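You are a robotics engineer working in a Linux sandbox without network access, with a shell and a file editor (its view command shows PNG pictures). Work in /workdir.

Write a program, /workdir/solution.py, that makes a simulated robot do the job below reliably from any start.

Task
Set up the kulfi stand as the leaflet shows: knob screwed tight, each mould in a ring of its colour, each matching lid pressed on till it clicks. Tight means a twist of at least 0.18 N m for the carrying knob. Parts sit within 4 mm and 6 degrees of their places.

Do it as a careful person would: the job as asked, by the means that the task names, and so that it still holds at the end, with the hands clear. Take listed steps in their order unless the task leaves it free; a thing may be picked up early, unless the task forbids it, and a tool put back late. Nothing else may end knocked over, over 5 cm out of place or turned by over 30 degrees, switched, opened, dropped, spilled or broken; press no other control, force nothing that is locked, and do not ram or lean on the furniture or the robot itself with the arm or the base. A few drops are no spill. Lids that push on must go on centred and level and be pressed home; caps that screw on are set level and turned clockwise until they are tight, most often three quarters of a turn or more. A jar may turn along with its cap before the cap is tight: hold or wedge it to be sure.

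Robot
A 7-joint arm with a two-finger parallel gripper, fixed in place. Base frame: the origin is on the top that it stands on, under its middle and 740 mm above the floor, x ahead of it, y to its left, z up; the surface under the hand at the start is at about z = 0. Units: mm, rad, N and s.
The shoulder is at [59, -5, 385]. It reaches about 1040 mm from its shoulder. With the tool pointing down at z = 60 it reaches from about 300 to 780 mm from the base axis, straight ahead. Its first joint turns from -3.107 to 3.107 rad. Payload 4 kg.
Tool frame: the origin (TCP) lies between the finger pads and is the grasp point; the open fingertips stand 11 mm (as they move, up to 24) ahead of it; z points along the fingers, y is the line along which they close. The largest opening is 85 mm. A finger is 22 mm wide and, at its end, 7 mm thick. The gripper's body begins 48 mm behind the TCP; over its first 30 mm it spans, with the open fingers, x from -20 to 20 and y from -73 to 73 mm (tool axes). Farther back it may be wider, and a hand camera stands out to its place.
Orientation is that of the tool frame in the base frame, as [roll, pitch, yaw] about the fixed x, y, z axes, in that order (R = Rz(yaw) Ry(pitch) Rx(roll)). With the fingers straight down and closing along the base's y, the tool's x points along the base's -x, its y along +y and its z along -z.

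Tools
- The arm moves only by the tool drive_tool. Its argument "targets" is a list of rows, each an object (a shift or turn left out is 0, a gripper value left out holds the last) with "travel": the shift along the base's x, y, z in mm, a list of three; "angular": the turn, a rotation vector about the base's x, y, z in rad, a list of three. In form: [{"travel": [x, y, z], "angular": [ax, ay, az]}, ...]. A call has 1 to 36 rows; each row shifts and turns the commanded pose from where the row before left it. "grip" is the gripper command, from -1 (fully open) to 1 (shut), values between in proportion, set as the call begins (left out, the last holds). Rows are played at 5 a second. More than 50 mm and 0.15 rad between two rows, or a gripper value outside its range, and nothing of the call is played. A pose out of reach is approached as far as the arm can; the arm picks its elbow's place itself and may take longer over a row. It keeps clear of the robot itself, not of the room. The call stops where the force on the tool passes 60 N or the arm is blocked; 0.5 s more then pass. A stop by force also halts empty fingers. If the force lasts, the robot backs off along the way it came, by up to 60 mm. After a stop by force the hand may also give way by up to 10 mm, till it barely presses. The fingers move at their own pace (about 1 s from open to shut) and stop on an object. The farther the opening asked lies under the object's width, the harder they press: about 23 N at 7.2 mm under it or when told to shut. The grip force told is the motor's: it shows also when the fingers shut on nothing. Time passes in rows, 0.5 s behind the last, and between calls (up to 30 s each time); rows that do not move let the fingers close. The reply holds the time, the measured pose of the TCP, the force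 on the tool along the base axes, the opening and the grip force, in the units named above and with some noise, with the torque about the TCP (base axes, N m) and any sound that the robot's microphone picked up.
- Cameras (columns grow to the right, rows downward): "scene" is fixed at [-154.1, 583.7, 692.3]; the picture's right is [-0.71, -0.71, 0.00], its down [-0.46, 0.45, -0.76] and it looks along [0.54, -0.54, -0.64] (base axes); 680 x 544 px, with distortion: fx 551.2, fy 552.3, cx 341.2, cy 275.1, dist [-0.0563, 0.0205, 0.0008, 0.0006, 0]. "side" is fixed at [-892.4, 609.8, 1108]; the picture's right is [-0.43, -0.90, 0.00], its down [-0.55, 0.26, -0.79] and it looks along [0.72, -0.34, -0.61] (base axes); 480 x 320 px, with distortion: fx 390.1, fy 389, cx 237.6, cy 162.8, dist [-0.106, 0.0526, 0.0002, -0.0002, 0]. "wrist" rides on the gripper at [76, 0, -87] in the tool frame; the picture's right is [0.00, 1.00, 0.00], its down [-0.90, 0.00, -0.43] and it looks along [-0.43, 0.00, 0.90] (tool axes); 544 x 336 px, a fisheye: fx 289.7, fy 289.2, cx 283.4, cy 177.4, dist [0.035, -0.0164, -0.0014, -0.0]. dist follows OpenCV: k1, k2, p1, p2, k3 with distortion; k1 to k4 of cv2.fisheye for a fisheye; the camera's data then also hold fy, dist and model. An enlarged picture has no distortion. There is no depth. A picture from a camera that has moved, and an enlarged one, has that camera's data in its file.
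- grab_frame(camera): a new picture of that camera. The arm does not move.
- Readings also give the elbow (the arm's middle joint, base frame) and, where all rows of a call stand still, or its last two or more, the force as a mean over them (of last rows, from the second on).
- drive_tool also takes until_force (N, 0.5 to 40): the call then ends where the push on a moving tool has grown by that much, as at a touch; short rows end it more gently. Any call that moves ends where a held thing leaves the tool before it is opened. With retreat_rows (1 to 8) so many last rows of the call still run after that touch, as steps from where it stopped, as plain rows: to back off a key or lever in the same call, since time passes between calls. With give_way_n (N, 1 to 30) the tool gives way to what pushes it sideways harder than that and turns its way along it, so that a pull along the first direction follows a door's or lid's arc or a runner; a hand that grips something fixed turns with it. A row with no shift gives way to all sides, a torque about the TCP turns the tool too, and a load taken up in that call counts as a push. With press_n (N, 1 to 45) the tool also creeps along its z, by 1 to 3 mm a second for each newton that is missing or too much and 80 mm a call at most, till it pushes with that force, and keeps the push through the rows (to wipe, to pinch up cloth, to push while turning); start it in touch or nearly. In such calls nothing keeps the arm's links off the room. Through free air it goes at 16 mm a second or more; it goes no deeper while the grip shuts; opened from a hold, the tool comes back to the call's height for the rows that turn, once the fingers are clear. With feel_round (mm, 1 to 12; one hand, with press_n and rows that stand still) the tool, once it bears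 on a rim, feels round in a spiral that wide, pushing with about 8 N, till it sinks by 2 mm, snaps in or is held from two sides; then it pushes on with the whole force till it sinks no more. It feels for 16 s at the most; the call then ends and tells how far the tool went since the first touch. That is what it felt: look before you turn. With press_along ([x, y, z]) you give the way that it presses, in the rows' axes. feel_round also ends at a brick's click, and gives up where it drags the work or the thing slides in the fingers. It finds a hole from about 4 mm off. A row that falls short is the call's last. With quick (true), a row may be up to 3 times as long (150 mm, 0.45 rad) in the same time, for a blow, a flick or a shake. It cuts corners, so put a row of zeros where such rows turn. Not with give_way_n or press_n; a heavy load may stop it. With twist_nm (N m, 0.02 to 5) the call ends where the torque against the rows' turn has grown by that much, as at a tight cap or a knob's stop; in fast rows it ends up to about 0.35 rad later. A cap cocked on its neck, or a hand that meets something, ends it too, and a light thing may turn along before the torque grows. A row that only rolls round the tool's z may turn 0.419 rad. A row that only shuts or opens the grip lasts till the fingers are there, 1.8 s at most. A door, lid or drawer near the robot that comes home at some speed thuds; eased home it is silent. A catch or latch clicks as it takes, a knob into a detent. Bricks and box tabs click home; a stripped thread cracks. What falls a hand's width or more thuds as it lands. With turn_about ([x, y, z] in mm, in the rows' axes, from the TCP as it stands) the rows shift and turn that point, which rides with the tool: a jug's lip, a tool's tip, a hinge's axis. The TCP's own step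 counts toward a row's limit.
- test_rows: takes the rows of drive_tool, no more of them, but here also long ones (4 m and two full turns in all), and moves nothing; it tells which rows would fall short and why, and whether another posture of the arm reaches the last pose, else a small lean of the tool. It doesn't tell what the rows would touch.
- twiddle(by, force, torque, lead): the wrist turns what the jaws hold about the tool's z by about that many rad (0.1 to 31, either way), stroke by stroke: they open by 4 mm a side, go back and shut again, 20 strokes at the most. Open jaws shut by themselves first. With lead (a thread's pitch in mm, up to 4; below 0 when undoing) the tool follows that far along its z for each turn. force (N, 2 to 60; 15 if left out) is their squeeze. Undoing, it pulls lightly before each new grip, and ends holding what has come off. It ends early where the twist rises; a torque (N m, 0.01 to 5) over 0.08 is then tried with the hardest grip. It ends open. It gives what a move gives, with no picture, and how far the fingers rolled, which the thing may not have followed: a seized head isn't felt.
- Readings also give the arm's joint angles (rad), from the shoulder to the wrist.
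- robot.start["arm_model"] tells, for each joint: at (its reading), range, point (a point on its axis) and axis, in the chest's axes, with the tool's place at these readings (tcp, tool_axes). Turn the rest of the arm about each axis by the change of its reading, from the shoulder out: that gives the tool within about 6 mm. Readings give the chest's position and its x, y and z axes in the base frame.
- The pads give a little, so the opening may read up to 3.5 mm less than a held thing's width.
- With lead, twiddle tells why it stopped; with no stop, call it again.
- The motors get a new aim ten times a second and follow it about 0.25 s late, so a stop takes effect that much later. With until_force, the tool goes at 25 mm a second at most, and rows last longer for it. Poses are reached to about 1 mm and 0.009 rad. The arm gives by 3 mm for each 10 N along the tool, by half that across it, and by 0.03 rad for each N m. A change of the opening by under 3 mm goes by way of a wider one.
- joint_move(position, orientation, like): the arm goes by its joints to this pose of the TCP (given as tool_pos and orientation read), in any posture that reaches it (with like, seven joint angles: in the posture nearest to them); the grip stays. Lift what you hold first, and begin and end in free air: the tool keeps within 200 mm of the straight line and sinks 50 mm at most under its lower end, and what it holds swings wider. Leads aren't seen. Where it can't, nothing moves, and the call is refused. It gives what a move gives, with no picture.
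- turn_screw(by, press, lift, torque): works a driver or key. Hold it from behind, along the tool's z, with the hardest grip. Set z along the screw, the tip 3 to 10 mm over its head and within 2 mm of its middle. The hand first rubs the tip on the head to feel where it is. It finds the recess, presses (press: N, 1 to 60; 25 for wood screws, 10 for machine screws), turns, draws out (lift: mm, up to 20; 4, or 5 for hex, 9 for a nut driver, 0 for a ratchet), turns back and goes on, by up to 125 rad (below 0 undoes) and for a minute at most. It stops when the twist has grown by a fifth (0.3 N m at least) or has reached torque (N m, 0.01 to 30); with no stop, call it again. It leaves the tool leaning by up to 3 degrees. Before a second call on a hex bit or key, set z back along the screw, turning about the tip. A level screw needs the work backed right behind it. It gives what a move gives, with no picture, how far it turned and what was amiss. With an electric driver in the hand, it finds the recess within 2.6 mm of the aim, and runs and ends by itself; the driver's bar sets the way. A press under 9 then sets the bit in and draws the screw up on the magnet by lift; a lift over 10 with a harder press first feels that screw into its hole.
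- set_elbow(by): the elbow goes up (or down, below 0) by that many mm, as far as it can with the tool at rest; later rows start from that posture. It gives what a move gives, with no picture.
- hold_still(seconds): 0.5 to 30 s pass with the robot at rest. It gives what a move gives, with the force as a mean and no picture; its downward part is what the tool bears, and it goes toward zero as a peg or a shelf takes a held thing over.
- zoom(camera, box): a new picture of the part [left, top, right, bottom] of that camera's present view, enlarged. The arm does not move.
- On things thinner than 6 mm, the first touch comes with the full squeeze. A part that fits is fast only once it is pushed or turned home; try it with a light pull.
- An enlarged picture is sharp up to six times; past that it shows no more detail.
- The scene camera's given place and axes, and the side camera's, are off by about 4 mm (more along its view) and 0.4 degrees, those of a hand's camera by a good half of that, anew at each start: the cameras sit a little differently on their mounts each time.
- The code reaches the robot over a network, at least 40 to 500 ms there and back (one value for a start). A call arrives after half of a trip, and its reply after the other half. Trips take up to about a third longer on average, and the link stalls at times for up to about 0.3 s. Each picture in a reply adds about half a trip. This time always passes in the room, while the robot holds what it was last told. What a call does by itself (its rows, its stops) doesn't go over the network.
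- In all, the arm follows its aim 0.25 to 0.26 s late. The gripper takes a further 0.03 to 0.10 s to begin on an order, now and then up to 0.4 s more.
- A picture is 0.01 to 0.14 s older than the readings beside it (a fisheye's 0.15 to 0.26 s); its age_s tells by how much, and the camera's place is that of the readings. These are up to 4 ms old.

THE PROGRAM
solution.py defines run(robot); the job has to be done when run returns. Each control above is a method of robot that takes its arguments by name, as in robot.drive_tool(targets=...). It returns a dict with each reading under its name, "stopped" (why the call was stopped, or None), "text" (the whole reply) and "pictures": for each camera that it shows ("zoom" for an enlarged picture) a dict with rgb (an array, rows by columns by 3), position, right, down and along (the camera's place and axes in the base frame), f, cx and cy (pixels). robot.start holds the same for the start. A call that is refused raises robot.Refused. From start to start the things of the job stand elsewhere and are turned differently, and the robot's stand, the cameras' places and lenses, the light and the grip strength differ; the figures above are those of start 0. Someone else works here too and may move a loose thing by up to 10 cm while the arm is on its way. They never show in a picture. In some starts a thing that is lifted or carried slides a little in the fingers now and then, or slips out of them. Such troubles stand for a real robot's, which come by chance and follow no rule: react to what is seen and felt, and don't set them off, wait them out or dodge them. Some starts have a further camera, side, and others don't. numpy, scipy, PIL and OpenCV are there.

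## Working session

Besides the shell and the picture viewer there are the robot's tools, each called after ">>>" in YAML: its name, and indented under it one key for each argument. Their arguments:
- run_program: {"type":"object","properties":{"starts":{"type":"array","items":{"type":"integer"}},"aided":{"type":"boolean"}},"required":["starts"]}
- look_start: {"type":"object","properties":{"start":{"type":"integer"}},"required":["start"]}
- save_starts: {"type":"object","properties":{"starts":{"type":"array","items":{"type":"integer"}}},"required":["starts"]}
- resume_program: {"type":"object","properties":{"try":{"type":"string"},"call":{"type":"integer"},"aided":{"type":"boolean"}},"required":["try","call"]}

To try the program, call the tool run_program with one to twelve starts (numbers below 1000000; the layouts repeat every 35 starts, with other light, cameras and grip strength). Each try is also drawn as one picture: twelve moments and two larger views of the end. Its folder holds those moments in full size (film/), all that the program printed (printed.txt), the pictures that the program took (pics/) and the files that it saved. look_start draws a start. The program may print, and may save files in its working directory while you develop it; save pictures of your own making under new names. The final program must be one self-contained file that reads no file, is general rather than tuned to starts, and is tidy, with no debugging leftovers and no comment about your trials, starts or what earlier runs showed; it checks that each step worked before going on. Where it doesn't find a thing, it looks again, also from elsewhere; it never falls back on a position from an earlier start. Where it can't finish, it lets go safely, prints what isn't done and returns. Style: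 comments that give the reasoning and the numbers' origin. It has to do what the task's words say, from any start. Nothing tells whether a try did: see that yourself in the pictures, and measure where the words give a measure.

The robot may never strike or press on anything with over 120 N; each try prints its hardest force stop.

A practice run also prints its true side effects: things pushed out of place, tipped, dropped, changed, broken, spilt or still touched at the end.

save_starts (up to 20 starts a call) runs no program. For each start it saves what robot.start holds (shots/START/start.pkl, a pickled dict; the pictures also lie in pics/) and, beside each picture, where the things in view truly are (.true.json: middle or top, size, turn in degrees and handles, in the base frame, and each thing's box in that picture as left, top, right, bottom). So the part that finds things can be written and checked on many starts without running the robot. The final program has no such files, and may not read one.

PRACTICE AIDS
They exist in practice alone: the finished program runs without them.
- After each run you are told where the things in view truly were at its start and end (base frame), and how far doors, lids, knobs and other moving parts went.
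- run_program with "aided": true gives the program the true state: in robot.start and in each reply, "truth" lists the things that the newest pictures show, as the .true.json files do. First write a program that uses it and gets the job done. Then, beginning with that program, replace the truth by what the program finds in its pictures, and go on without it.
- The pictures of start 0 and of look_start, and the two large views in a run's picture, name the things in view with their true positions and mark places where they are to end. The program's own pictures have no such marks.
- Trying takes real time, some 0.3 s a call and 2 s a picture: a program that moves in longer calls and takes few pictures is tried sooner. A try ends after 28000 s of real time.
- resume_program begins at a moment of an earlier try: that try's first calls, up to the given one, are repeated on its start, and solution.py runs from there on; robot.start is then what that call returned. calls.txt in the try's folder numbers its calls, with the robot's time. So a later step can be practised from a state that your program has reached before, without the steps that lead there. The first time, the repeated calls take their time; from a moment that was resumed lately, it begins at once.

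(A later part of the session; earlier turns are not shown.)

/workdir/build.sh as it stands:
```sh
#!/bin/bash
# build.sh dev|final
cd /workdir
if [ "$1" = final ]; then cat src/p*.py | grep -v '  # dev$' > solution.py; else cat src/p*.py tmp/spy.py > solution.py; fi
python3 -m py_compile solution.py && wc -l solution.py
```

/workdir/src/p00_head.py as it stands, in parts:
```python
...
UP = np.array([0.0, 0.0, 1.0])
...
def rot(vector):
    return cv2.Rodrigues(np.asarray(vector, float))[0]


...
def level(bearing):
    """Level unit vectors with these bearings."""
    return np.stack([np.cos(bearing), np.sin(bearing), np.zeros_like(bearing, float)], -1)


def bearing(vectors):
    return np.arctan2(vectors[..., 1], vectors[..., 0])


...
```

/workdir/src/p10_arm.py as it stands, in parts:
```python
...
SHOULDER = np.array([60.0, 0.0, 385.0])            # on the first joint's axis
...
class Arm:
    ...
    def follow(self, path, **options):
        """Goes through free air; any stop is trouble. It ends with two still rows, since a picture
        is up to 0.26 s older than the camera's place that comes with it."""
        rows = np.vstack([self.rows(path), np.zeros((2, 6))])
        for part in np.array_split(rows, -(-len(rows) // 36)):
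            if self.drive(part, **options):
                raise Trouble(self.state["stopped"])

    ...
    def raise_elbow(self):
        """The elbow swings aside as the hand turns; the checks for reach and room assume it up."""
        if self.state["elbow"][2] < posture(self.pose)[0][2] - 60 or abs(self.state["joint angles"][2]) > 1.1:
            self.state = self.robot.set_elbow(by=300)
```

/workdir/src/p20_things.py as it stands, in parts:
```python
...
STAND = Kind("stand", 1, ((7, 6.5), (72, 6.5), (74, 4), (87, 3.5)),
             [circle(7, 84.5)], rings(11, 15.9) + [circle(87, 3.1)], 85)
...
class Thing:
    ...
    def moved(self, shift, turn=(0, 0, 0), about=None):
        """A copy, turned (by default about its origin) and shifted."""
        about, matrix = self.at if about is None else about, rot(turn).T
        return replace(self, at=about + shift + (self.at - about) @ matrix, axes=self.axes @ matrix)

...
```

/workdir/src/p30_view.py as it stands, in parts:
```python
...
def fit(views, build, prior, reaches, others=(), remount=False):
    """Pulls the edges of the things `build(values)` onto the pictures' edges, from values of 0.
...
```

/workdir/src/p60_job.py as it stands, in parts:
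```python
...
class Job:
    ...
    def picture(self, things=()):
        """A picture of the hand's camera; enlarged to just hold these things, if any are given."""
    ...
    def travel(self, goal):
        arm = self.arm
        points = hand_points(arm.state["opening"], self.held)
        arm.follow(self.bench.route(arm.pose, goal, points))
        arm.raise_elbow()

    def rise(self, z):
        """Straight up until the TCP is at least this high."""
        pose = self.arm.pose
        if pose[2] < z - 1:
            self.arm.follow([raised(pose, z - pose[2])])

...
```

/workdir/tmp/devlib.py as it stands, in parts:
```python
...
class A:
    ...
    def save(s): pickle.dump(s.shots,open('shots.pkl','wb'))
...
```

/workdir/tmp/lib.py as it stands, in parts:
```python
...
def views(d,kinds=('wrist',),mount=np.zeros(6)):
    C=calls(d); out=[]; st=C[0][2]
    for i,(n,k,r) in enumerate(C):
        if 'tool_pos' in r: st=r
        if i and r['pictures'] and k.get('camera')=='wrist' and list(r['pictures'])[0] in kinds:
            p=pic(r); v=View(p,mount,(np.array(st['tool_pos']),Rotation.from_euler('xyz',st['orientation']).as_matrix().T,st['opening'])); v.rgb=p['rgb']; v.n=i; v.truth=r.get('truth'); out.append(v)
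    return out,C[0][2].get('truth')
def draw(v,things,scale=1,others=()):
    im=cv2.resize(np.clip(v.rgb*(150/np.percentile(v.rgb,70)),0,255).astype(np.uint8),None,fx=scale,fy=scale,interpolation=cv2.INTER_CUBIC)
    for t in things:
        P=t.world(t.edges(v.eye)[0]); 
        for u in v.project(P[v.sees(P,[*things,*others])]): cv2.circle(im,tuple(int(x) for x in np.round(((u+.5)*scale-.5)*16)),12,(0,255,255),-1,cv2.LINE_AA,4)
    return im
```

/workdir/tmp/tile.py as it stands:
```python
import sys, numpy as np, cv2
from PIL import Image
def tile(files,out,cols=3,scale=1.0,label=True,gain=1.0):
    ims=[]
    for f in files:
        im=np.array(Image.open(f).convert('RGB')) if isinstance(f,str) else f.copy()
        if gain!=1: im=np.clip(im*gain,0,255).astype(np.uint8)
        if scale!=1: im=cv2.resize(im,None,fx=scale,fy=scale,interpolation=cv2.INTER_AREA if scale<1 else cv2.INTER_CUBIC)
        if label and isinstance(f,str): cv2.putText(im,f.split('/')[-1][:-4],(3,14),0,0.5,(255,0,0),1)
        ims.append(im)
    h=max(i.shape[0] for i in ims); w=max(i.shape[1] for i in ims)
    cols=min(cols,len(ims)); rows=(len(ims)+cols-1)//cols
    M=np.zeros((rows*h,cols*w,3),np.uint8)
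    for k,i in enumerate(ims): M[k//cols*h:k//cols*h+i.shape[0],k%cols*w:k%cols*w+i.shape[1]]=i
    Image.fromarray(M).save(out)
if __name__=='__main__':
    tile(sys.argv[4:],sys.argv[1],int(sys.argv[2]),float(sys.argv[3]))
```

```bash
cd /workdir && cat src/p60_job.py tmp/spy.py tmp/lib.py tmp/rec.py
```

```text
# ---------------------------------------------------------------- the job

class Job:
    def __init__(self, robot):
        self.robot, self.arm = robot, Arm(robot)
        self.bench, self.mount = None, np.zeros(6)
        self.held = None        # the thing in the hand, in the tool frame
        self.ring_colours = []
        self.table = []         # spots known to be table

    # ---- looking

    def picture(self, things=()):
        """A picture of the hand's camera; enlarged to just hold these things, if any are given."""
        arm = self.arm
        if things:
            position, axes = arm.tcp + CAMERA @ arm.axes, CAMERA_AXES @ arm.axes
            lens = View(dict(self.robot.start["pictures"]["wrist"], position=position,
                             right=axes[0], down=axes[1], along=axes[2]))
            pixels = lens.project(np.concatenate([t.world(t.edges(position)[0]) for t in things]))
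            low, high = np.clip([pixels.min(0) - 22, pixels.max(0) + 22], 0, lens.size).astype(int)
            picture = self.robot.zoom(camera="wrist", box=[*low.tolist(), *high.tolist()])["pictures"]["zoom"]
        else:
            picture = self.robot.grab_frame(camera="wrist")["pictures"]["wrist"]
        view = View(picture, self.mount, (arm.tcp, arm.axes, arm.state["opening"]))
        view.rgb = picture["rgb"]  # dev
        if self.bench:
            self.bench.leaflet.mask(view)
        return view

    def sweep(self, spin, offsets):
        """Pictures along an arc round the robot, about the spot at which the fixed camera is aimed.
        With the camera to the side, its wide angle spans the arm's reach. The arc is no farther
        out than the hand starts, and higher than the leaflet."""
        scene = self.robot.start["pictures"]["scene"]
        aim = scene["position"] - scene["along"] * scene["position"][2] / scene["along"][2]
        views = []
        for angle in bearing(aim - SHOULDER) + np.array(offsets):
            start, goal = self.arm.pose, np.r_[SHOULDER[:2] + 390 * level(angle)[:2], 330, angle + spin, 0]
            if self.bench:
                self.travel(goal)
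            else:
                steps = np.linspace(0, 1, 2 + int(abs(angle - bearing(start - np.r_[SHOULDER, 0, 0])) / 0.5))
                arc = np.linspace(start, goal, len(steps))[1:]
                arc[:, :3] = SHOULDER * [1, 1, 0] + 330 * UP + 390 * level(
                    np.linspace(bearing(start[:3] - SHOULDER), angle, len(steps))[1:])
                self.arm.follow([raised(start, 330 - start[2])] * (start[2] < 320) + list(arc))
                self.arm.raise_elbow()
            views.append(self.picture())
        return views

    def survey(self):
        """Finds the room and every part. Two sweeps, with the camera on either side of the hand."""
        pose = self.arm.pose
        spin = np.copysign(np.pi / 2, pose[3] - bearing(pose[:3] - SHOULDER))
        offsets = np.linspace(-0.8, 0.8, 5) * np.sign(-spin)
        views = self.sweep(spin, offsets) + self.sweep(-spin, offsets[:0:-1] + 0.2 * np.sign(spin))
        room = Plan(views, (-400, -1000), (1200, 1000), 4)
        leaflet = Leaflet(room)
        for view in views:
            leaflet.mask(view)
        stands = room.candidates(STAND)
        if not stands:
            raise Trouble("the stand was not found")
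        self.bench = Bench(leaflet, stands[0][1])
        self.locate_stand(views, lost=True)
        log('leaflet', leaflet.at, np.degrees(bearing(leaflet.axes[0])), leaflet.score, 'stand', self.bench.stand.at)  # dev
        views += self.calibrate()
        for again in range(3):
            for view in views:
                view.remount(self.mount)
            found = find_parts(Plan(views, (-200, -800), (1050, 800), 2), PARTS, self.bench.built)
            self.bench.loose = [thing for kind in PARTS for colour in kind.colours for thing in
                                [t for t in found if t.kind is kind and t.colour == colour][:kind.count // len(kind.colours)]]
            self.bench.walls = find_walls(room, leaflet, self.bench.things())
            log('found', len(found), len(self.bench.loose), [(np.degrees(bearing(n)).round(), d) for n, d in self.bench.walls]); report(self)  # dev
            if len(self.bench.loose) == sum(kind.count for kind in PARTS):
                self.table = [thing.at for thing in self.bench.loose]
                return
            views = views[-3:] + self.sweep((-1) ** again * 2.2, np.linspace(-0.9, 0.9, 7))
        raise Trouble("not all the parts were found")

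    def calibrate(self):
        """The camera sits a few mm off on its mount. Seen from three sides the stand must come out
        at one spot, which gives the error. Returns wide pictures from those three poses."""
        for _ in range(3):
            wide, close, first = [], [], None
            side = np.sign(self.arm.pose[3] - bearing(self.arm.tcp - SHOULDER))
            for spin, z in ((1.9 * side, 190), (0, 150), (-1.9 * side, 170)):
                ahead = bearing(self.bench.stand.at - SHOULDER)
                pose = np.r_[self.bench.stand.at + z * UP, ahead + spin, 0]
                while posture(pose)[2] < 0.15 and norm(pose[:2] - SHOULDER[:2]) < 500:
                    pose[:3] += 5 * level(ahead)
                self.travel(pose)
                wide.append(self.picture())
                self.locate_stand(wide[-1:])
                close.append(self.picture([self.bench.stand]))
                first = first or self.bench.stand
            stand = self.bench.stand

            def build(v):
                return [stand.moved([v[0], v[1], 0], v[2] * UP)]
            values, share = fit(close, build, [8, 8, 0.1, 3, 3, 3, 0.005, 0.005, 0.005],
                                (6, 4, 3, 2, 1.5, 1, 1, 0.7, 0.7), remount=True)
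            log('calibrate', values[:6], values[6:] * 1000, share)  # dev
            # The mount's error parts the three sightings by 12 mm at most; more, and it was moved.
            if share > 0.55 and norm(first.at - stand.at) < 15:
                self.mount, self.bench.built = values[3:], build(values)
                return wide
        raise Trouble("the camera could not be calibrated")

    def load(self):
        """What the hand holds, in the base frame, as a list."""
        held, arm = self.held, self.arm
        return [replace(held, at=arm.tcp + held.at @ arm.axes, axes=held.axes @ arm.axes)] if held else []

    def fit_stand(self, views, shift=np.zeros(3), turn=0, reaches=(4, 2.5, 1.5, 1, 1)):
        """Fits the stand with all that is on it. Returns the share of edges matched and the things."""
        built = self.bench.built

        def build(v):
            return [t.moved(shift + [v[0], v[1], 0], (turn + v[2]) * UP, built[0].at) for t in built]
        values, share = fit(views, build, [8, 8, 0.1], reaches, self.bench.loose + self.load())
        return share, build(values)

    def locate_stand(self, views, lost=False):
        """Finds the stand where it was, or else wherever someone has put it."""
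        share, built = self.fit_stand(views)
        if lost or share < 0.55:
            at = self.bench.stand.at
            spots = [at] + [t.at for _, t in Plan(views, at[:2] - 240, at[:2] + 240, 2).candidates(STAND)[:2]]
            views = sorted(views, key=lambda view: norm(view.eye - at))[:3]
            share, built = max((self.fit_stand(views, spot - at, turn, (6, 4, 2.5, 1.5, 1))
                                for spot in spots for turn in np.arange(-2, 4) * SIXTH / 6), key=lambda f: f[0])
        log('   stand', built[0].at, '%.1f %.2f' % (np.degrees(built[0].turn), share), 'truth', truth(self, built[0]))  # dev
        if share < 0.4:
            raise Trouble("the stand is not to be seen")
        self.bench.built = built

    def notice(self):
        """Looks round under the hand and brings the loose parts there up to date. Returns those seen."""
        view, bench = self.picture(), self.bench
        middle = self.arm.tcp[:2]
        stand_edge = bench.stand.world(STAND.face[0][:, 0])
        if view.sees(stand_edge).mean() > 0.7 and norm(middle - bench.stand.at[:2]) < 220:
            self.locate_stand([view])
        kinds = [kind for kind in PARTS if any(thing.kind is kind for thing in bench.loose)]
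        found = find_parts(Plan([view], middle - 230, middle + 230, 1.5), kinds, bench.built + self.load())
        pairs = [(norm(new.at - old.at), new, old) for new in found for old in bench.loose
                 if (new.kind, new.colour) == (old.kind, old.colour)]
        seen = []
        for distance, new, old in sorted(pairs, key=lambda pair: pair[0]):
            if distance < 130 and new in found and old not in seen:
                log('   seen', new, new.at, 'shift %.1f' % distance, 'err', truth(self, new))  # dev
                old.at, old.axes = new.at, new.axes
                found.remove(new)
                seen.append(old)
        return seen

    def measure_held(self, view):
        """Fits how the part sits in the fingers, which may have let it slide or swing."""
        arm, (thing,) = self.arm, self.load()
        pivot = thing.world(UP * thing.kind.grip_z)

        def attempt(slid, swung):
            def build(v):
                return [thing.moved(v[:3] @ arm.axes - slid * UP, (v[3:] + [0, swung, 0]) @ arm.axes, pivot)]
            values, share = fit([view], build, [4, 0.7, 5, 0.015, 0.1, 0.08], (4, 3, 2, 1.5, 1, 0.7, 0.7))
            return share, build(values)[0]

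        share, found = attempt(0, 0)
        if share < 0.6:
            share, found = max((attempt(slid, swung) for slid in (0, 6, 12) for swung in (0, -0.2, 0.2, -0.4, 0.4)),
                               key=lambda f: f[0])
        log('   held', found, 'moved', (found.at - thing.at) @ arm.axes.T, 'axis', found.axes[2] @ arm.axes.T - self.held.axes[2], '%.2f' % share, 'err', truth(self, found))  # dev
        if share < 0.35:
            raise Trouble(f"the {thing} is not to be made out in the hand")
        self.held = replace(found, at=(found.at - arm.tcp) @ arm.axes.T, axes=found.axes @ arm.axes.T)

    def measure_fitted(self, view, part):
        """Fits a part on the stand, free to lean and to stand proud. Returns the share and the part."""
        def build(v):
            return [part.moved(v[:3], [v[3], v[4], 0])]
        play = 0.04 if part.kind is MOULD else 0.015    # a mould can rock in its ring
        others = [thing for thing in self.bench.things(part) if thing.kind is not RACK]
        values, share = fit([view], build, [0.8, 0.8, 2.5, play, play], (3, 2, 1.5, 1, 0.7), others + self.load())
        log('   fitted', part, values[:3], values[3:], '%.2f' % share, 'err', truth(self, build(values)[0]))  # dev
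        return share, build(values)[0]

    # ---- moving

    def travel(self, goal):
        arm = self.arm
        points = hand_points(arm.state["opening"], self.held)
        arm.follow(self.bench.route(arm.pose, goal, points))
        arm.raise_elbow()

    def rise(self, z):
        """Straight up until the TCP is at least this high."""
        pose = self.arm.pose
        if pose[2] < z - 1:
            self.arm.follow([raised(pose, z - pose[2])])

    # ---- picking up

    def places(self, part):
        """Where the part may go on the stand."""
        stand, kind, built = self.bench.stand, part.kind, self.bench.built
        if kind is MOULD:
            spots = [stand.world(ring) for ring, colour in zip(RINGS, self.ring_colours) if colour == part.colour]
        elif kind is LID:
            spots = [t.world(UP * 80) for t in built if t.kind is MOULD and t.colour == part.colour]
        else:
            spots = [stand.at]
        return [Thing(kind, raised(spot, kind.seat - spot[2]), stand.axes, part.colour) for spot in spots
                if not any(t.kind is kind and norm((t.at - spot)[:2]) < 20 for t in built)]

    def best_place(self, held, heading):
        """The merit, the pose and the goal of the best way to put a held part on the stand."""
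        options = [(-np.inf, None, None)]
        for goal in self.places(held):
            poses = placings(held, goal)
            # The knob is turned about its own axis, which must be about the tool's.
            if held.kind is not KNOB or abs(poses[0, 4]) < 0.15:
                options.append((*self.bench.best(poses, held.kind.width + RELEASE, heading), goal))
        return max(options, key=lambda option: option[0])

    def best_grip(self, part):
        """The best grip on a loose part. One that does not also serve for putting it on the stand
        comes second: the part then has to be set down and gripped anew."""
        best = (-np.inf, None)
        for tilt in TILTS:
            if best[0] > 22 - 10 * abs(tilt):
                break
            merit, pose = self.bench.best(grips(part, tilt), part.kind.width + APPROACH, self.arm.pose[3], part)
            if merit > best[0]:
                placed = self.best_place(in_hand(part, pose[:3], tool_axes(pose)), pose[3])[0]
                best = max(best, (merit + np.clip(placed - 18, -22, 0), pose), key=lambda option: option[0])
        return best

    def pick(self, part):
        """Looks at the part from just above, where it must still be, and then takes it."""
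        arm, bench, kind = self.arm, self.bench, part.kind
        arm.grip(kind.width + APPROACH)
        for _ in range(4):
            merit, pose = self.best_grip(part)
            log('pick', part, part.at, 'merit %.1f' % merit, pose)  # dev
            if merit == -np.inf:
                raise Trouble(f"there is no room to grip the {part}")
            bench.failed.append(pose)
            self.travel(raised(pose, max(HOVER - pose[2], 55)))
            before = part.at
            if part not in self.notice():
                raise Lost(part)
            bench.failed.pop()
            pose[:3] += part.at - before
            if norm(part.at - before) < 10 and bench.best(pose[None], arm.asked, 0, part)[0] > -np.inf:
                break
        else:
            raise Trouble(f"the {part} does not stay put")
        bench.failed.append(pose)
        # Down to where the fingertips are just over it, then on by touch.
        above = raised(pose, max(part.middle[2] * 2 + 8 + fingertip(arm.asked) - pose[2], 15))
        arm.follow([above])
        arm.settle(above, within=1.2)
        if arm.shift(pose[:3] - arm.tcp, until_force=6):
            raise Trouble(f"the fingers touched something beside the {part}")
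        arm.grip(0)
        if abs(arm.state["opening"] + 1 - kind.width) > 4:
            arm.grip(kind.width + APPROACH)
            raise Trouble(f"the {part} is not between the fingers")
        bench.failed.pop()
        bench.loose.remove(part)
        self.held = in_hand(part, arm.tcp, arm.axes)
        self.lift()

    def lift(self):
        """Lifts the held part off the table, and draws it out if the robot's base plate overhangs it."""
        start = raised(self.arm.pose, 18)
        points = hand_points(self.arm.state["opening"], self.held)
        path = [start]
        for distance in range(0, 101, 10):
            ends = start + np.pad(distance * level(np.arange(16) * np.pi / 8), ((0, 0), (0, 2)))
            gaps = np.min([self.bench.clearance(raised(ends, z), points) for z in range(0, 81, 20)], 0)
            overhung = robot_distance(raised(ends, 45)[:, None, :3] + points @ tool_axes(start)).min(1) < 12
            if not overhung.all():
                path += [ends[np.where(overhung, -99, gaps).argmax()]] * (distance > 0)
                break
        self.arm.follow(path)

    # ---- putting in

    def sight(self):
        """Brings the held part over its place and measures both. Returns the pose that seats it, and the goal."""
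        arm, bench, kind = self.arm, self.bench, self.held.kind
        for _ in range(4):
            merit, pose, goal = self.best_place(self.held, arm.pose[3])
            log('place', goal, goal and goal.at, 'merit %.1f' % merit, pose)  # dev
            if merit == -np.inf:
                return None, None
            # High enough to clear the post and the moulds, and for a lid to leave the rim in sight.
            self.travel(raised(pose, (130 if kind is LID else 104) - kind.seat))
            view = self.picture(self.load() + bench.built)
            self.measure_held(view)
            share, built = self.fit_stand([view])
            log('   stand', built[0].at, '%.1f %.2f' % (np.degrees(built[0].turn), share), 'truth', truth(self, built[0]))  # dev
            if share < 0.55:
                self.locate_stand([self.picture()])
            else:
                bench.built = built
            for mould in bench.built:
                if kind is LID and mould.kind is MOULD and norm((mould.at - goal.at)[:2]) < 10:
                    share, found = self.measure_fitted(view, mould)
                    if share > 0.35:
                        mould.at, mould.axes = found.at, found.axes
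            now = min(self.places(self.held), key=lambda place: norm(place.at - goal.at))
            poses = placings(self.held, now, [pose[3]])
            if norm((poses[0] - pose) * [1, 1, 0, 50, 100]) < 15 and bench.best(poses, kind.width + RELEASE, 0)[0] > -np.inf:
                return poses[0], now
        raise Trouble("the stand does not stay put")

    def insert(self, pose, goal):
        """Lowers the held part into its place by touch. Returns how far its underside is from there."""
        arm, kind = self.arm, goal.kind
        above = raised(pose, kind.entry + 4 - kind.seat)
        arm.follow([raised(pose, arm.tcp[2] - pose[2]), above])
        arm.settle(above, self.held.at)
        arm.shift((pose[2] - 3 - arm.tcp[2]) * UP, until_force=12 if kind is LID else 5)
        self.check_hold()
        log('   inserted %.1f' % (self.load()[0].at[2] - kind.seat), arm.state.get('heard'))  # dev
        return self.load()[0].at[2] - kind.seat

    def check_hold(self):
        if self.held and self.arm.state["opening"] < self.held.kind.width / 2:
            raise Trouble(f"the {self.held} slipped out of the fingers")

    def let_go(self):
        (part,), self.held = self.load(), None
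        self.arm.grip(part.kind.width + RELEASE)
        return part

    def put_in(self):
        """Puts the held part on the stand. False if that cannot be done with this grip."""
        arm, bench, kind = self.arm, self.bench, self.held.kind
        for _ in range(3):
            pose, goal = self.sight()
            if goal is None:
                return False
            if self.insert(pose, goal) < 3:
                break
            self.rise(pose[2] + kind.entry + 10 - kind.seat)
        else:
            bench.failed.append(pose)
            return False
        clicked = "snap" in str(arm.state.get("heard"))
        if kind is KNOB:
            self.screw_down(goal)
            goal = goal.moved(-7 * UP)
        else:
            goal.axes = rot(SIXTH * np.round((self.let_go().turn - goal.turn) / SIXTH) * UP).T @ goal.axes
        bench.built.append(goal)
        self.rise(max(goal.at[2] + kind.height, 87) + 75)
        view = self.picture(bench.built)
        self.locate_stand([view])
        share, found = self.measure_fitted(view, bench.built[-1])
        log('   done', goal, 'clicked', clicked, 'truth', truth(self, found, True))  # dev
        if kind is RACK:
            self.ring_colours = ring_colours([view], replace(bench.built[-1], axes=bench.stand.axes), bench.loose)
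            log('   rings', self.ring_colours)  # dev
        if kind is MOULD:
            bench.built[-1] = found
        return True

    def screw_down(self, knob):
        """Turns the knob, which is held on its thread, clockwise until it is tight."""
        arm, turned = self.arm, 0.0
        ahead = bearing(knob.at - SHOULDER)
        while turned < 9 * 2 * np.pi:
            # The thread takes about six turns; the last are slow, so that the stop comes in time.
            pace = 0.3 if turned < 4.5 * 2 * np.pi else 0.1
            start = arm.pose
            count = int((start[3] - ahead + 1.8) / pace)
            if count > 0:
                stopped = arm.drive([[0, 0, -PITCH * pace / (2 * np.pi), 0, 0, -pace]] * min(count, 36), twist_nm=0.12,
                                    turn_about=(self.load()[0].world(UP * KNOB.grip_z) - arm.tcp).tolist())
                self.check_hold()
                turned += start[3] - arm.pose[3]
                log('   turned %.2f' % (turned / 2 / np.pi), truth(self, knob, True))  # dev
                if stopped and self.tighten():
                    self.let_go()
                    return
            part = self.let_go()
            part = replace(knob, at=np.r_[part.world(UP * KNOB.grip_z)[:2], part.at[2]])
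            pose = grips(part, 0)[0]
            pose[3] = ahead + 1.8
            arm.follow([np.r_[pose[:3], arm.pose[3], 0]])
            arm.roll(pose[3] - arm.pose[3])
            arm.raise_elbow()
            arm.settle(pose, within=1)
            arm.grip(0)
            self.held = in_hand(part, arm.tcp, arm.axes)
        raise Trouble("the knob does not get tight")

    def tighten(self):
        """Turns on in small steps until the wrist feels the torque asked for, with a margin."""
        arm, felt = self.arm, []
        for step in range(14):
            felt.append(arm.state["wrist_torque"][2])
            if step and min(felt[-2:]) > TIGHT:
                log('   tight', felt)  # dev
                return True
            # A light press helps the table to hold the loose stand.
            arm.drive([[0, 0, -0.4 * (arm.state["force"][2] < 5), 0, 0, -0.04]])
        log('   not tight', felt)  # dev
        return False

    def set_down(self):
        """Stands the held part on the most open spot between the stand and where the parts were."""
        arm, bench, held = self.arm, self.bench, self.held
        spots = np.linspace(bench.stand.at, self.table, 12)[3:].reshape(-1, 3)
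        spots = np.concatenate([spots, (spots + np.roll(spots, 1, 0)) / 2])
        room = np.min([bench.room_distance(spots + 20 * UP) - 30, robot_distance(spots + 60 * UP) - 30,
                       *(t.distance(spots + 5 * UP) for t in bench.things())], 0) - held.kind.radius
        comfort = np.minimum(room, 60) - 0.3 * np.maximum(np.abs(norm((spots - SHOULDER)[:, :2]) - 490) - 130, 0) \
            - 0.03 * norm(spots - arm.tcp)
        for spot in spots[np.argsort(-comfort)[:30:3]]:
            merit, pose = bench.best(placings(held, Thing(held.kind, spot)), held.kind.width + RELEASE, arm.pose[3])
            if merit > -np.inf:
                break
        else:
            raise Trouble(f"there is no room to set the {held} down")
        log('set down', held, spot, merit, pose)  # dev
        self.travel(raised(pose, 95))
        self.measure_held(self.picture(self.load()))
        pose = placings(self.held, Thing(held.kind, spot), [pose[3]])[0]
        arm.follow([raised(pose, 12)])
        arm.shift(-17 * UP, until_force=3)
        part = self.let_go()
        part = Thing(part.kind, part.at * [1, 1, 0], rot(part.turn * UP).T, part.colour)
        bench.loose.append(part)
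        self.rise(HOVER)

    def fit_next(self, kind):
        """Takes the nearest part of a kind that can be gripped and puts it on the stand."""
        parts = sorted((t for t in self.bench.loose if t.kind is kind), key=lambda t: norm(t.at - self.bench.stand.at))
        self.pick(next((part for part in parts if self.best_grip(part)[0] > 8), parts[0]))
        if not self.put_in():
            self.set_down()


class Lost(Trouble):
    pass


APPROACH, RELEASE, HOVER, PITCH, TIGHT = 18, 8, 125, 1.25, 0.24


def run(robot):
    robot = Spy(robot)  # dev
    job = Job(robot)
    job.survey()
    for kind in PARTS:
        while any(thing.kind is kind for thing in job.bench.loose):
            job.fit_next(kind)
    job.rise(280)

# ======== dev only
import pickle as _pickle
np.set_printoptions(precision=2, suppress=True, linewidth=200)
_LOG = open('log.txt', 'w')
def log(*a): print(*a, file=_LOG, flush=True)
_SKIP = ('stopped','text','time','tool_pos','orientation','force','wrist_torque','opening','finger_force','joint angles','elbow',"joints allow a turn about the tool's z of",'chest position','chest axes','truth','pictures','arm_model','mean force')
class Spy:
    def __init__(s, robot):
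        s.robot, s.start, s.Refused, s.n = robot, robot.start, robot.Refused, 0
        s.out = open('calls.pkl', 'wb'); s.truth = robot.start.get('truth'); s.keep('start', {}, robot.start)
    def keep(s, name, kw, r):
        q = dict(r); q['pictures'] = {c: {k: v for k, v in p.items() if k != 'rgb'} for c, p in (r.get('pictures') or {}).items()}
        _pickle.dump((name, kw, q), s.out); s.out.flush()
    def __getattr__(s, name):
        def call(**kw):
            r = getattr(s.robot, name)(**kw); s.n += 1; s.keep(name, kw, r)
            if r.get('truth'): s.truth = r['truth']
            o = {k: v for k, v in kw.items() if k != 'targets'}
            if 'targets' in kw: o['n'] = len(kw['targets']); o['d'] = np.round(np.sum([t['travel'] for t in kw['targets']], 0), 1).tolist()
            if 'tool_pos' in r and name not in ('zoom', 'grab_frame'):
                log(f'#{s.n}', name, o, 't', r['time'], r['tool_pos'], 'F', r['force'], 'Mz', r['wrist_torque'][2], 'w', r['opening'], 'q', np.round(r['joint angles'], 1), r['stopped'] or '', {k: v for k, v in r.items() if k not in _SKIP and k not in str(r['stopped'])} or '')
            else: log(f'#{s.n}', name, o, r['text'][:200] if name == 'test_rows' else '')
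            return r
        return call

_NAME={'kulfi stand':'stand','spacer tube':'spacer','ring rack':'rack','carrying knob':'knob','kulfi mould':'mould','mould lid':'lid'}
def truth(job, thing, full=False):
    T=[t for t in (job.robot.truth or []) if _NAME.get(t['name'])==thing.kind.name]
    if not T: return None
    t=min(T,key=lambda t:norm(t['centre']-thing.middle)); e=np.round(thing.middle-t['centre'],1).tolist()
    if thing.kind.name in('stand','rack'): e.append(round(float(np.degrees(wrap(thing.turn-np.radians(t['yaw']),SIXTH))),1))
    return (e,{k:v for k,v in t.items() if k not in('name','size','box')}) if full else e
def report(job):
    job.robot.truth=job.robot.start.get('truth'); log('   errors',[(str(t),truth(job,t) and truth(job,t)[:2]) for t in job.bench.things()])
import sys,glob,pickle,time; sys.path.insert(0,'/workdir/tmp')
from rec import calls,pic
from tile import tile
def log(*a): pass
for _f in sorted(glob.glob('/workdir/src/p*.py')): exec(compile(open(_f).read(),_f,'exec'))
np.set_printoptions(precision=2,suppress=True,linewidth=190)
NAME={'kulfi stand':STAND,'spacer tube':SPACER,'ring rack':RACK,'carrying knob':KNOB,'kulfi mould':MOULD,'mould lid':LID}
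def views(d,kinds=('wrist',),mount=np.zeros(6)):
    C=calls(d); out=[]; st=C[0][2]
    for i,(n,k,r) in enumerate(C):
        if 'tool_pos' in r: st=r
        if i and r['pictures'] and k.get('camera')=='wrist' and list(r['pictures'])[0] in kinds:
            p=pic(r); v=View(p,mount,(np.array(st['tool_pos']),Rotation.from_euler('xyz',st['orientation']).as_matrix().T,st['opening'])); v.rgb=p['rgb']; v.n=i; v.truth=r.get('truth'); out.append(v)
    return out,C[0][2].get('truth')
def draw(v,things,scale=1,others=()):
    im=cv2.resize(np.clip(v.rgb*(150/np.percentile(v.rgb,70)),0,255).astype(np.uint8),None,fx=scale,fy=scale,interpolation=cv2.INTER_CUBIC)
    for t in things:
        P=t.world(t.edges(v.eye)[0]); 
        for u in v.project(P[v.sees(P,[*things,*others])]): cv2.circle(im,tuple(int(x) for x in np.round(((u+.5)*scale-.5)*16)),12,(0,255,255),-1,cv2.LINE_AA,4)
    return im
import pickle, glob, json, numpy as np
from PIL import Image
def calls(d):
    """recorded calls with pictures restored"""
    d=d if d.startswith('/') else '/workdir/runs/'+d
    f=open(d+'/calls.pkl','rb'); out=[]
    while True:
        try: out.append(pickle.load(f))
        except Exception: break
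    files=sorted(glob.glob(d+'/pics/*.png')); start={x.split('_')[-1][:-4]:x for x in files if '/000_' in x}; rest=[x for x in files if '/000_' not in x]
    for i,(name,kw,r) in enumerate(out):
        for c,p in r['pictures'].items():
            x=start[c] if i==0 else rest.pop(0)
            p['file']=x
    return out
def pic(r,c=None):
    p=dict(r['pictures'][c] if c else list(r['pictures'].values())[0]); p['rgb']=np.array(Image.open(p['file']).convert('RGB')); return p
```

>>> run_program:
  starts: [14]
  aided: true

```text
start 14: the program crashed; ended at 0 s after 0 calls; force stops 0; side effects: none; picture: runs/014_start14/film.png
truly, at the start (base frame, mm): kulfi stand middle [465.0, -23.0, 44.0], turned -39.0 degrees; spacer tube middle [356.0, -197.0, 18.0], turned 68.0 degrees; ring rack middle [335.0, 177.0, 15.0], turned 75.0 degrees; kulfi mould middle [733.0, -112.0, 40.0], turned 50.0 degrees; kulfi mould middle [813.0, -137.0, 40.0], turned -178.0 degrees; kulfi mould middle [796.0, -34.0, 40.0], turned 173.0 degrees; kulfi mould middle [407.0, -330.0, 40.0], turned 79.0 degrees; kulfi mould middle [554.0, 91.0, 40.0], turned 47.0 degrees; kulfi mould middle [645.0, 31.0, 40.0], turned -32.0 degrees; carrying knob middle [378.0, -127.0, 29.0], turned 62.0 degrees; mould lid middle [646.0, -304.0, 7.0], turned -42.0 degrees; mould lid middle [692.0, -53.0, 7.0], turned 147.0 degrees; mould lid middle [585.0, -140.0, 7.0], turned 0.0 degrees; mould lid middle [556.0, -404.0, 7.0], turned -119.0 degrees; mould lid middle [453.0, -211.0, 7.0], turned -7.0 degrees; mould lid middle [672.0, -207.0, 7.0], turned -70.0 degrees
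truly, at the end (base frame, mm): kulfi stand middle [465.0, -23.0, 44.0], turned -39.0 degrees; spacer tube middle [356.0, -197.0, 18.0], turned 68.0 degrees; ring rack middle [335.0, 177.0, 15.0], turned 75.0 degrees; kulfi mould middle [733.0, -112.0, 40.0], turned 50.0 degrees; kulfi mould middle [813.0, -137.0, 40.0], turned -178.0 degrees; kulfi mould middle [796.0, -34.0, 40.0], turned 173.0 degrees; kulfi mould middle [407.0, -330.0, 40.0], turned 79.0 degrees; kulfi mould middle [554.0, 91.0, 40.0], turned 47.0 degrees; kulfi mould middle [645.0, 31.0, 40.0], turned -32.0 degrees; carrying knob middle [378.0, -127.0, 29.0], turned 62.0 degrees; mould lid middle [646.0, -304.0, 7.0], turned -42.0 degrees; mould lid middle [692.0, -53.0, 7.0], turned 147.0 degrees; mould lid middle [585.0, -140.0, 7.0], turned 0.0 degrees; mould lid middle [556.0, -404.0, 7.0], turned -119.0 degrees; mould lid middle [453.0, -211.0, 7.0], turned -7.0 degrees; mould lid middle [672.0, -207.0, 7.0], turned -70.0 degrees
Traceback (most recent call last):
  File "solution.py", line 1254, in run
    job.survey()
    ~~~~~~~~~~^^
  File "solution.py", line 850, in survey
    views = self.sweep(spin, offsets) + self.sweep(-spin, offsets[:0:-1] + 0.2 * np.sign(spin))
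            ~~~~~~~~~~^^^^^^^^^^^^^^^
  File "solution.py", line 840, in sweep
    self.arm.follow([raised(start, 330 - start[2])] * (start[2] < 320) + list(arc))
                    ~~~~~~~~~~~~~~~~~~~~~~~~~~~~~~~~^~~~~~~~~~~~~~~~~~
TypeError: can't multiply sequence by non-int of type 'numpy.bool'
```

```bash
cd /workdir && python3 - <<'E'
import re
p='src/p60_job.py'; s=open(p).read()
a=s.index("        views = []\n        for angle in bearing(aim"); b=s.index("    def survey")
s=s[:a]+'''        views = []
        for angle in bearing(aim - SHOULDER) + np.array(offsets):
            start = self.arm.pose
            angles = np.linspace(bearing(start[:3] - SHOULDER), angle, 2 + int(abs(angle - bearing(start[:3] - SHOULDER)) / 0.5))
            arc = np.linspace(start, [0, 0, 330, angle + spin, 0], len(angles))
            arc[:, :2], arc[:, 2] = (SHOULDER + 390 * level(angles))[:, :2], 330
            if self.bench:
                self.travel(arc[-1])
            else:
                self.rise(300)
                self.arm.follow(arc[1:])
                self.arm.raise_elbow()
            views.append(self.picture())
        return views

'''+s[b:]
open(p,'w').write(s)
E
./build.sh dev
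```

```text
1293 solution.py
```

>>> run_program:
  starts: [14]
  aided: true

```text
start 14: the program crashed; ended at 58 s after 46 calls; force stops 0; side effects: none; picture: runs/015_start14/film.png
truly, at the start (base frame, mm): kulfi stand middle [465.0, -23.0, 44.0], turned -39.0 degrees; spacer tube middle [356.0, -197.0, 18.0], turned 68.0 degrees; ring rack middle [335.0, 177.0, 15.0], turned 75.0 degrees; kulfi mould middle [733.0, -112.0, 40.0], turned 50.0 degrees; kulfi mould middle [813.0, -137.0, 40.0], turned -178.0 degrees; kulfi mould middle [796.0, -34.0, 40.0], turned 173.0 degrees; kulfi mould middle [407.0, -330.0, 40.0], turned 79.0 degrees; kulfi mould middle [554.0, 91.0, 40.0], turned 47.0 degrees; kulfi mould middle [645.0, 31.0, 40.0], turned -32.0 degrees; carrying knob middle [378.0, -127.0, 29.0], turned 62.0 degrees; mould lid middle [646.0, -304.0, 7.0], turned -42.0 degrees; mould lid middle [692.0, -53.0, 7.0], turned 147.0 degrees; mould lid middle [585.0, -140.0, 7.0], turned 0.0 degrees; mould lid middle [556.0, -404.0, 7.0], turned -119.0 degrees; mould lid middle [453.0, -211.0, 7.0], turned -7.0 degrees; mould lid middle [672.0, -207.0, 7.0], turned -70.0 degrees
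truly, at the end (base frame, mm): kulfi stand middle [465.0, -23.0, 44.0], turned -39.0 degrees; spacer tube middle [356.0, -197.0, 18.0], turned 68.0 degrees; ring rack middle [335.0, 177.0, 15.0], turned 75.0 degrees; kulfi mould middle [733.0, -112.0, 40.0], turned 50.0 degrees; kulfi mould middle [813.0, -137.0, 40.0], turned -178.0 degrees; kulfi mould middle [796.0, -34.0, 40.0], turned 173.0 degrees; kulfi mould middle [407.0, -330.0, 40.0], turned 79.0 degrees; kulfi mould middle [554.0, 91.0, 40.0], turned 47.0 degrees; kulfi mould middle [645.0, 31.0, 40.0], turned -32.0 degrees; carrying knob middle [378.0, -127.0, 29.0], turned 62.0 degrees; mould lid middle [646.0, -304.0, 7.0], turned -42.0 degrees; mould lid middle [692.0, -53.0, 7.0], turned 147.0 degrees; mould lid middle [585.0, -140.0, 7.0], turned 0.0 degrees; mould lid middle [556.0, -404.0, 7.0], turned -119.0 degrees; mould lid middle [453.0, -211.0, 7.0], turned -7.0 degrees; mould lid middle [672.0, -207.0, 7.0], turned -70.0 degrees
Traceback (most recent call last):
  File "solution.py", line 1254, in run
    job.survey()
    ~~~~~~~~~~^^
  File "solution.py", line 861, in survey
    views += self.calibrate()
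             ~~~~~~~~~~~~~~^^
  File "solution.py", line 903, in calibrate
    raise Trouble("the camera could not be calibrated")
<run_path>.Trouble: the camera could not be calibrated
```

```bash
cd /workdir && cut -c1-210 runs/015_start14/log.txt | head -70
```

```text
#1 drive_tool {'n': 4, 'd': [0.0, 0.0, 32.1]} t 1.4 [558.0, -229.0, 300.0] F [0.4, 0.1, -1.0] Mz 0.02 w 85.0 q [-0.1  0.7  0.6  1.3 -0.4  1.3 -2.4]  
#2 drive_tool {'n': 9, 'd': [-255.6, -76.5, 30.0]} t 3.7 [302.8, -303.3, 330.3] F [0.4, 0.3, -0.2] Mz 0.01 w 85.0 q [-0.5  0.3  0.6  1.8 -0.2  1.1 -1.4]  
#3 grab_frame {'camera': 'wrist'} 
#4 drive_tool {'n': 7, 'd': [99.4, 116.3, -0.3]} t 5.8 [402.7, -188.7, 329.6] F [-1.1, -0.2, -0.2] Mz -0.01 w 85.0 q [-0.2  0.3  0.4  1.8 -0.1  1.1 -1.4]  
#5 grab_frame {'camera': 'wrist'} 
#6 drive_tool {'n': 7, 'd': [45.3, 149.7, 0.4]} t 7.8 [448.9, -39.0, 331.7] F [0.7, 0.1, 0.7] Mz 0.01 w 85.0 q [ 0.1  0.3  0.2  1.8 -0.1  1.1 -1.5]  
#7 grab_frame {'camera': 'wrist'} 
#8 drive_tool {'n': 7, 'd': [-16.3, 154.2, -1.7]} t 9.9 [430.9, 115.4, 329.3] F [0.5, 0.5, -0.1] Mz 0.03 w 85.0 q [ 0.3  0.3  0.1  1.8 -0.   1.1 -1.6]  
#9 grab_frame {'camera': 'wrist'} 
#10 drive_tool {'n': 7, 'd': [-72.6, 135.8, 0.7]} t 11.9 [359.9, 251.0, 328.9] F [0.4, -0.7, 0.8] Mz 0.0 w 85.0 q [ 0.6  0.3 -0.1  1.8  0.   1.1 -1.6]  
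#11 grab_frame {'camera': 'wrist'} 
#12 drive_tool {'n': 25, 'd': [42.4, -64.0, 1.1]} t 17.6 [401.2, 188.0, 331.0] F [0.0, -1.0, -0.9] Mz 0.0 w 85.0 q [-0.   0.3 -0.7  1.8  0.2  1.1  1.3]  
#13 grab_frame {'camera': 'wrist'} 
#14 drive_tool {'n': 7, 'd': [46.9, -149.1, -1.0]} t 19.6 [446.9, 39.2, 332.9] F [-0.2, 0.9, -1.0] Mz -0.04 w 85.0 q [-0.3  0.3 -0.5  1.8  0.2  1.1  1.4]  
#15 grab_frame {'camera': 'wrist'} 
#16 drive_tool {'n': 7, 'd': [-14.3, -154.5, -2.9]} t 21.7 [432.5, -114.2, 326.9] F [0.5, 0.0, -0.4] Mz 0.0 w 85.0 q [-0.6  0.3 -0.4  1.8  0.1  1.1  1.4]  
#17 grab_frame {'camera': 'wrist'} 
#18 drive_tool {'n': 7, 'd': [-74.2, -137.1, 3.1]} t 23.7 [356.9, -253.0, 329.3] F [-0.6, -0.8, 0.2] Mz 0.02 w 85.0 q [-0.9  0.3 -0.2  1.8  0.1  1.1  1.5]  
#19 grab_frame {'camera': 'wrist'} 
   stand [462.86 -23.05   0.  ] 20.8 0.55 truth [-2.1, -0.1, -0.5, -0.2]
leaflet [576 184   0] 45.78359938341217 1.8090237736462138 stand [462.86 -23.05   0.  ]
#20 drive_tool {'n': 11, 'd': [106.0, 229.9, -139.3]} t 28.5 [466.4, -23.0, 190.9] F [0.2, -0.2, 0.1] Mz -0.04 w 85.0 q [-0.4  0.6 -0.4  1.9  0.4  0.7  1.5]  
#21 grab_frame {'camera': 'wrist'} 
   stand [466.52 -19.17   0.  ] 21.0 0.59 truth [1.5, 3.8, -0.5, -0.0]
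#22 zoom {'camera': 'wrist', 'box': [176, 11, 392, 221]} 
#23 drive_tool {'n': 17, 'd': [0.1, 3.8, -40.9]} t 32.8 [465.1, -19.0, 151.5] F [-0.4, 0.6, -0.5] Mz -0.03 w 85.0 q [ 0.   0.6  0.1  2.  -0.1  0.5  0.1]  
#24 grab_frame {'camera': 'wrist'} 
   stand [466.66 -25.78   0.  ] 21.1 0.59 truth [1.7, -2.8, -0.5, 0.1]
#25 zoom {'camera': 'wrist', 'box': [169, 13, 410, 245]} 
#26 drive_tool {'n': 18, 'd': [1.6, -6.8, 18.5]} t 37.2 [466.0, -26.1, 168.3] F [0.0, 0.4, -0.5] Mz -0.03 w 85.0 q [ 0.4  0.6  0.6  2.  -0.6  0.7 -1.3]  
#27 grab_frame {'camera': 'wrist'} 
   stand [460.11 -23.21   0.  ] 21.1 0.58 truth [-4.9, -0.2, -0.5, 0.1]
#28 zoom {'camera': 'wrist', 'box': [176, 16, 405, 236]} 
calibrate [ 2.01 -0.36 -0.   -2.45  2.67 -0.4 ] [ 2.39 -0.19 -0.  ] 0.5471014492753623
#29 drive_tool {'n': 3, 'd': [-5.9, 2.9, 21.7]} t 38.8 [460.1, -24.1, 190.6] F [-0.3, 0.2, 0.2] Mz -0.03 w 85.0 q [ 0.4  0.6  0.7  2.  -0.5  0.8 -1.4]  
#30 grab_frame {'camera': 'wrist'} 
   stand [460.12 -23.17   0.  ] 21.1 0.56 truth [-4.9, -0.2, -0.5, 0.1]
#31 zoom {'camera': 'wrist', 'box': [175, 16, 390, 225]} 
#32 drive_tool {'n': 18, 'd': [0.0, 0.9, -40.6]} t 43.1 [461.0, -21.3, 149.0] F [0.3, 0.8, -0.1] Mz 0.0 w 85.0 q [ 0.   0.6  0.1  2.  -0.1  0.5  0.1]  
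#33 grab_frame {'camera': 'wrist'} 
   stand [464.26 -25.96   0.  ] 21.2 0.65 truth [-0.7, -3.0, -0.5, 0.2]
#34 zoom {'camera': 'wrist', 'box': [167, 11, 409, 245]} 
#35 drive_tool {'n': 18, 'd': [3.3, -4.7, 21.0]} t 47.6 [462.9, -26.7, 170.3] F [-0.1, -0.9, -0.2] Mz -0.02 w 85.0 q [-0.4  0.6 -0.4  2.   0.4  0.6  1.5]  
#36 grab_frame {'camera': 'wrist'} 
   stand [466.98 -19.01   0.  ] 21.0 0.61 truth [2.0, 4.0, -0.5, 0.0]
#37 zoom {'camera': 'wrist', 'box': [175, 7, 404, 229]} 
calibrate [-1.86 -1.26  0.01 -3.    0.39 -2.1 ] [-7.54  2.8   1.72] 0.4782608695652174
#38 drive_tool {'n': 3, 'd': [4.1, 7.7, 19.7]} t 49.2 [467.0, -18.0, 191.6] F [-1.1, 0.7, 0.4] Mz 0.0 w 85.0 q [-0.4  0.6 -0.5  1.9  0.4  0.7  1.5]  
#39 grab_frame {'camera': 'wrist'} 
   stand [466.81 -19.15   0.  ] 21.1 0.61 truth [1.8, 3.9, -0.5, 0.1]
#40 zoom {'camera': 'wrist', 'box': [175, 19, 389, 227]} 
#41 drive_tool {'n': 18, 'd': [-0.2, -1.1, -41.6]} t 53.5 [467.3, -20.0, 147.8] F [-0.1, 0.4, -0.1] Mz 0.04 w 85.0 q [ 0.   0.6  0.1  2.  -0.1  0.5  0.1]  
#42 grab_frame {'camera': 'wrist'} 
   stand [466.77 -26.     0.  ] 20.9 0.60 truth [1.8, -3.0, -0.5, -0.1]
#43 zoom {'camera': 'wrist', 'box': [169, 15, 411, 248]} 
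#44 drive_tool {'n': 18, 'd': [-0.5, -6.0, 22.2]} t 58.1 [466.3, -26.9, 172.3] F [1.2, 0.2, 0.0] Mz 0.0 w 85.0 q [ 0.4  0.6  0.7  2.  -0.6  0.7 -1.3]  
#45 grab_frame {'camera': 'wrist'} 
   stand [460.01 -23.27   0.  ] 21.1 0.60 truth [-5.0, -0.3, -0.5, 0.1]
#46 zoom {'camera': 'wrist', 'box': [178, 16, 404, 234]} 
calibrate [ 1.6  -0.36 -0.   -3.28  3.49 -0.46] [5.39 5.02 3.29] 0.5172101449275363
```

```bash
cd /workdir && cat > tmp/t7.py <<'E'
from lib import *
V,T=views('015_start14',('zoom',))
t=[t for t in T if t['name']=='kulfi stand'][0]
stand=Thing(STAND,np.r_[t['centre'][:2],0.],rot(UP*np.radians(t['yaw'])).T)
ims=[]
for k in (0,3,6):
    close=V[k:k+3]
    def build(v): return [stand.moved([v[0], v[1], 0], v[2] * UP)]
    values, share = fit(close, build, [8, 8, 0.1, 3, 3, 3, 0.005, 0.005, 0.005],(6, 4, 3, 2, 1.5, 1, 1, 0.7, 0.7), remount=True)
    print(values[:6],values[6:]*1000,share,[v.f[0] for v in close],close[0].size)
    if k==0: ims=[draw(v,build(values),1) for v in close]
print([i.shape for i in ims])
from PIL import Image
h=min(i.shape[0] for i in ims)
Image.fromarray(np.hstack([i[:h] for i in ims[:2]])).save('/workdir/tmp/a.png')
E
cd tmp && python3 t7.py
```

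```text
[-0.85  0.84 -0.   -4.08  0.68  4.49] [0.86 1.01 3.5 ] 0.9682971014492754 [np.float64(622.5), np.float64(551.7), np.float64(587.1)] [544 544]
[-0.79  0.85  0.   -3.73  0.5   4.31] [-0.33 -0.49  0.79] 0.9918478260869565 [np.float64(630.2), np.float64(547.5), np.float64(579.0)] [544 544]
[-0.85  0.82  0.   -3.79  0.55  4.41] [-0.29 -0.12  0.61] 0.9846014492753623 [np.float64(636.1), np.float64(550.7), np.float64(595.7)] [544 544]
[(544, 544, 3), (544, 544, 3), (544, 544, 3)]
```

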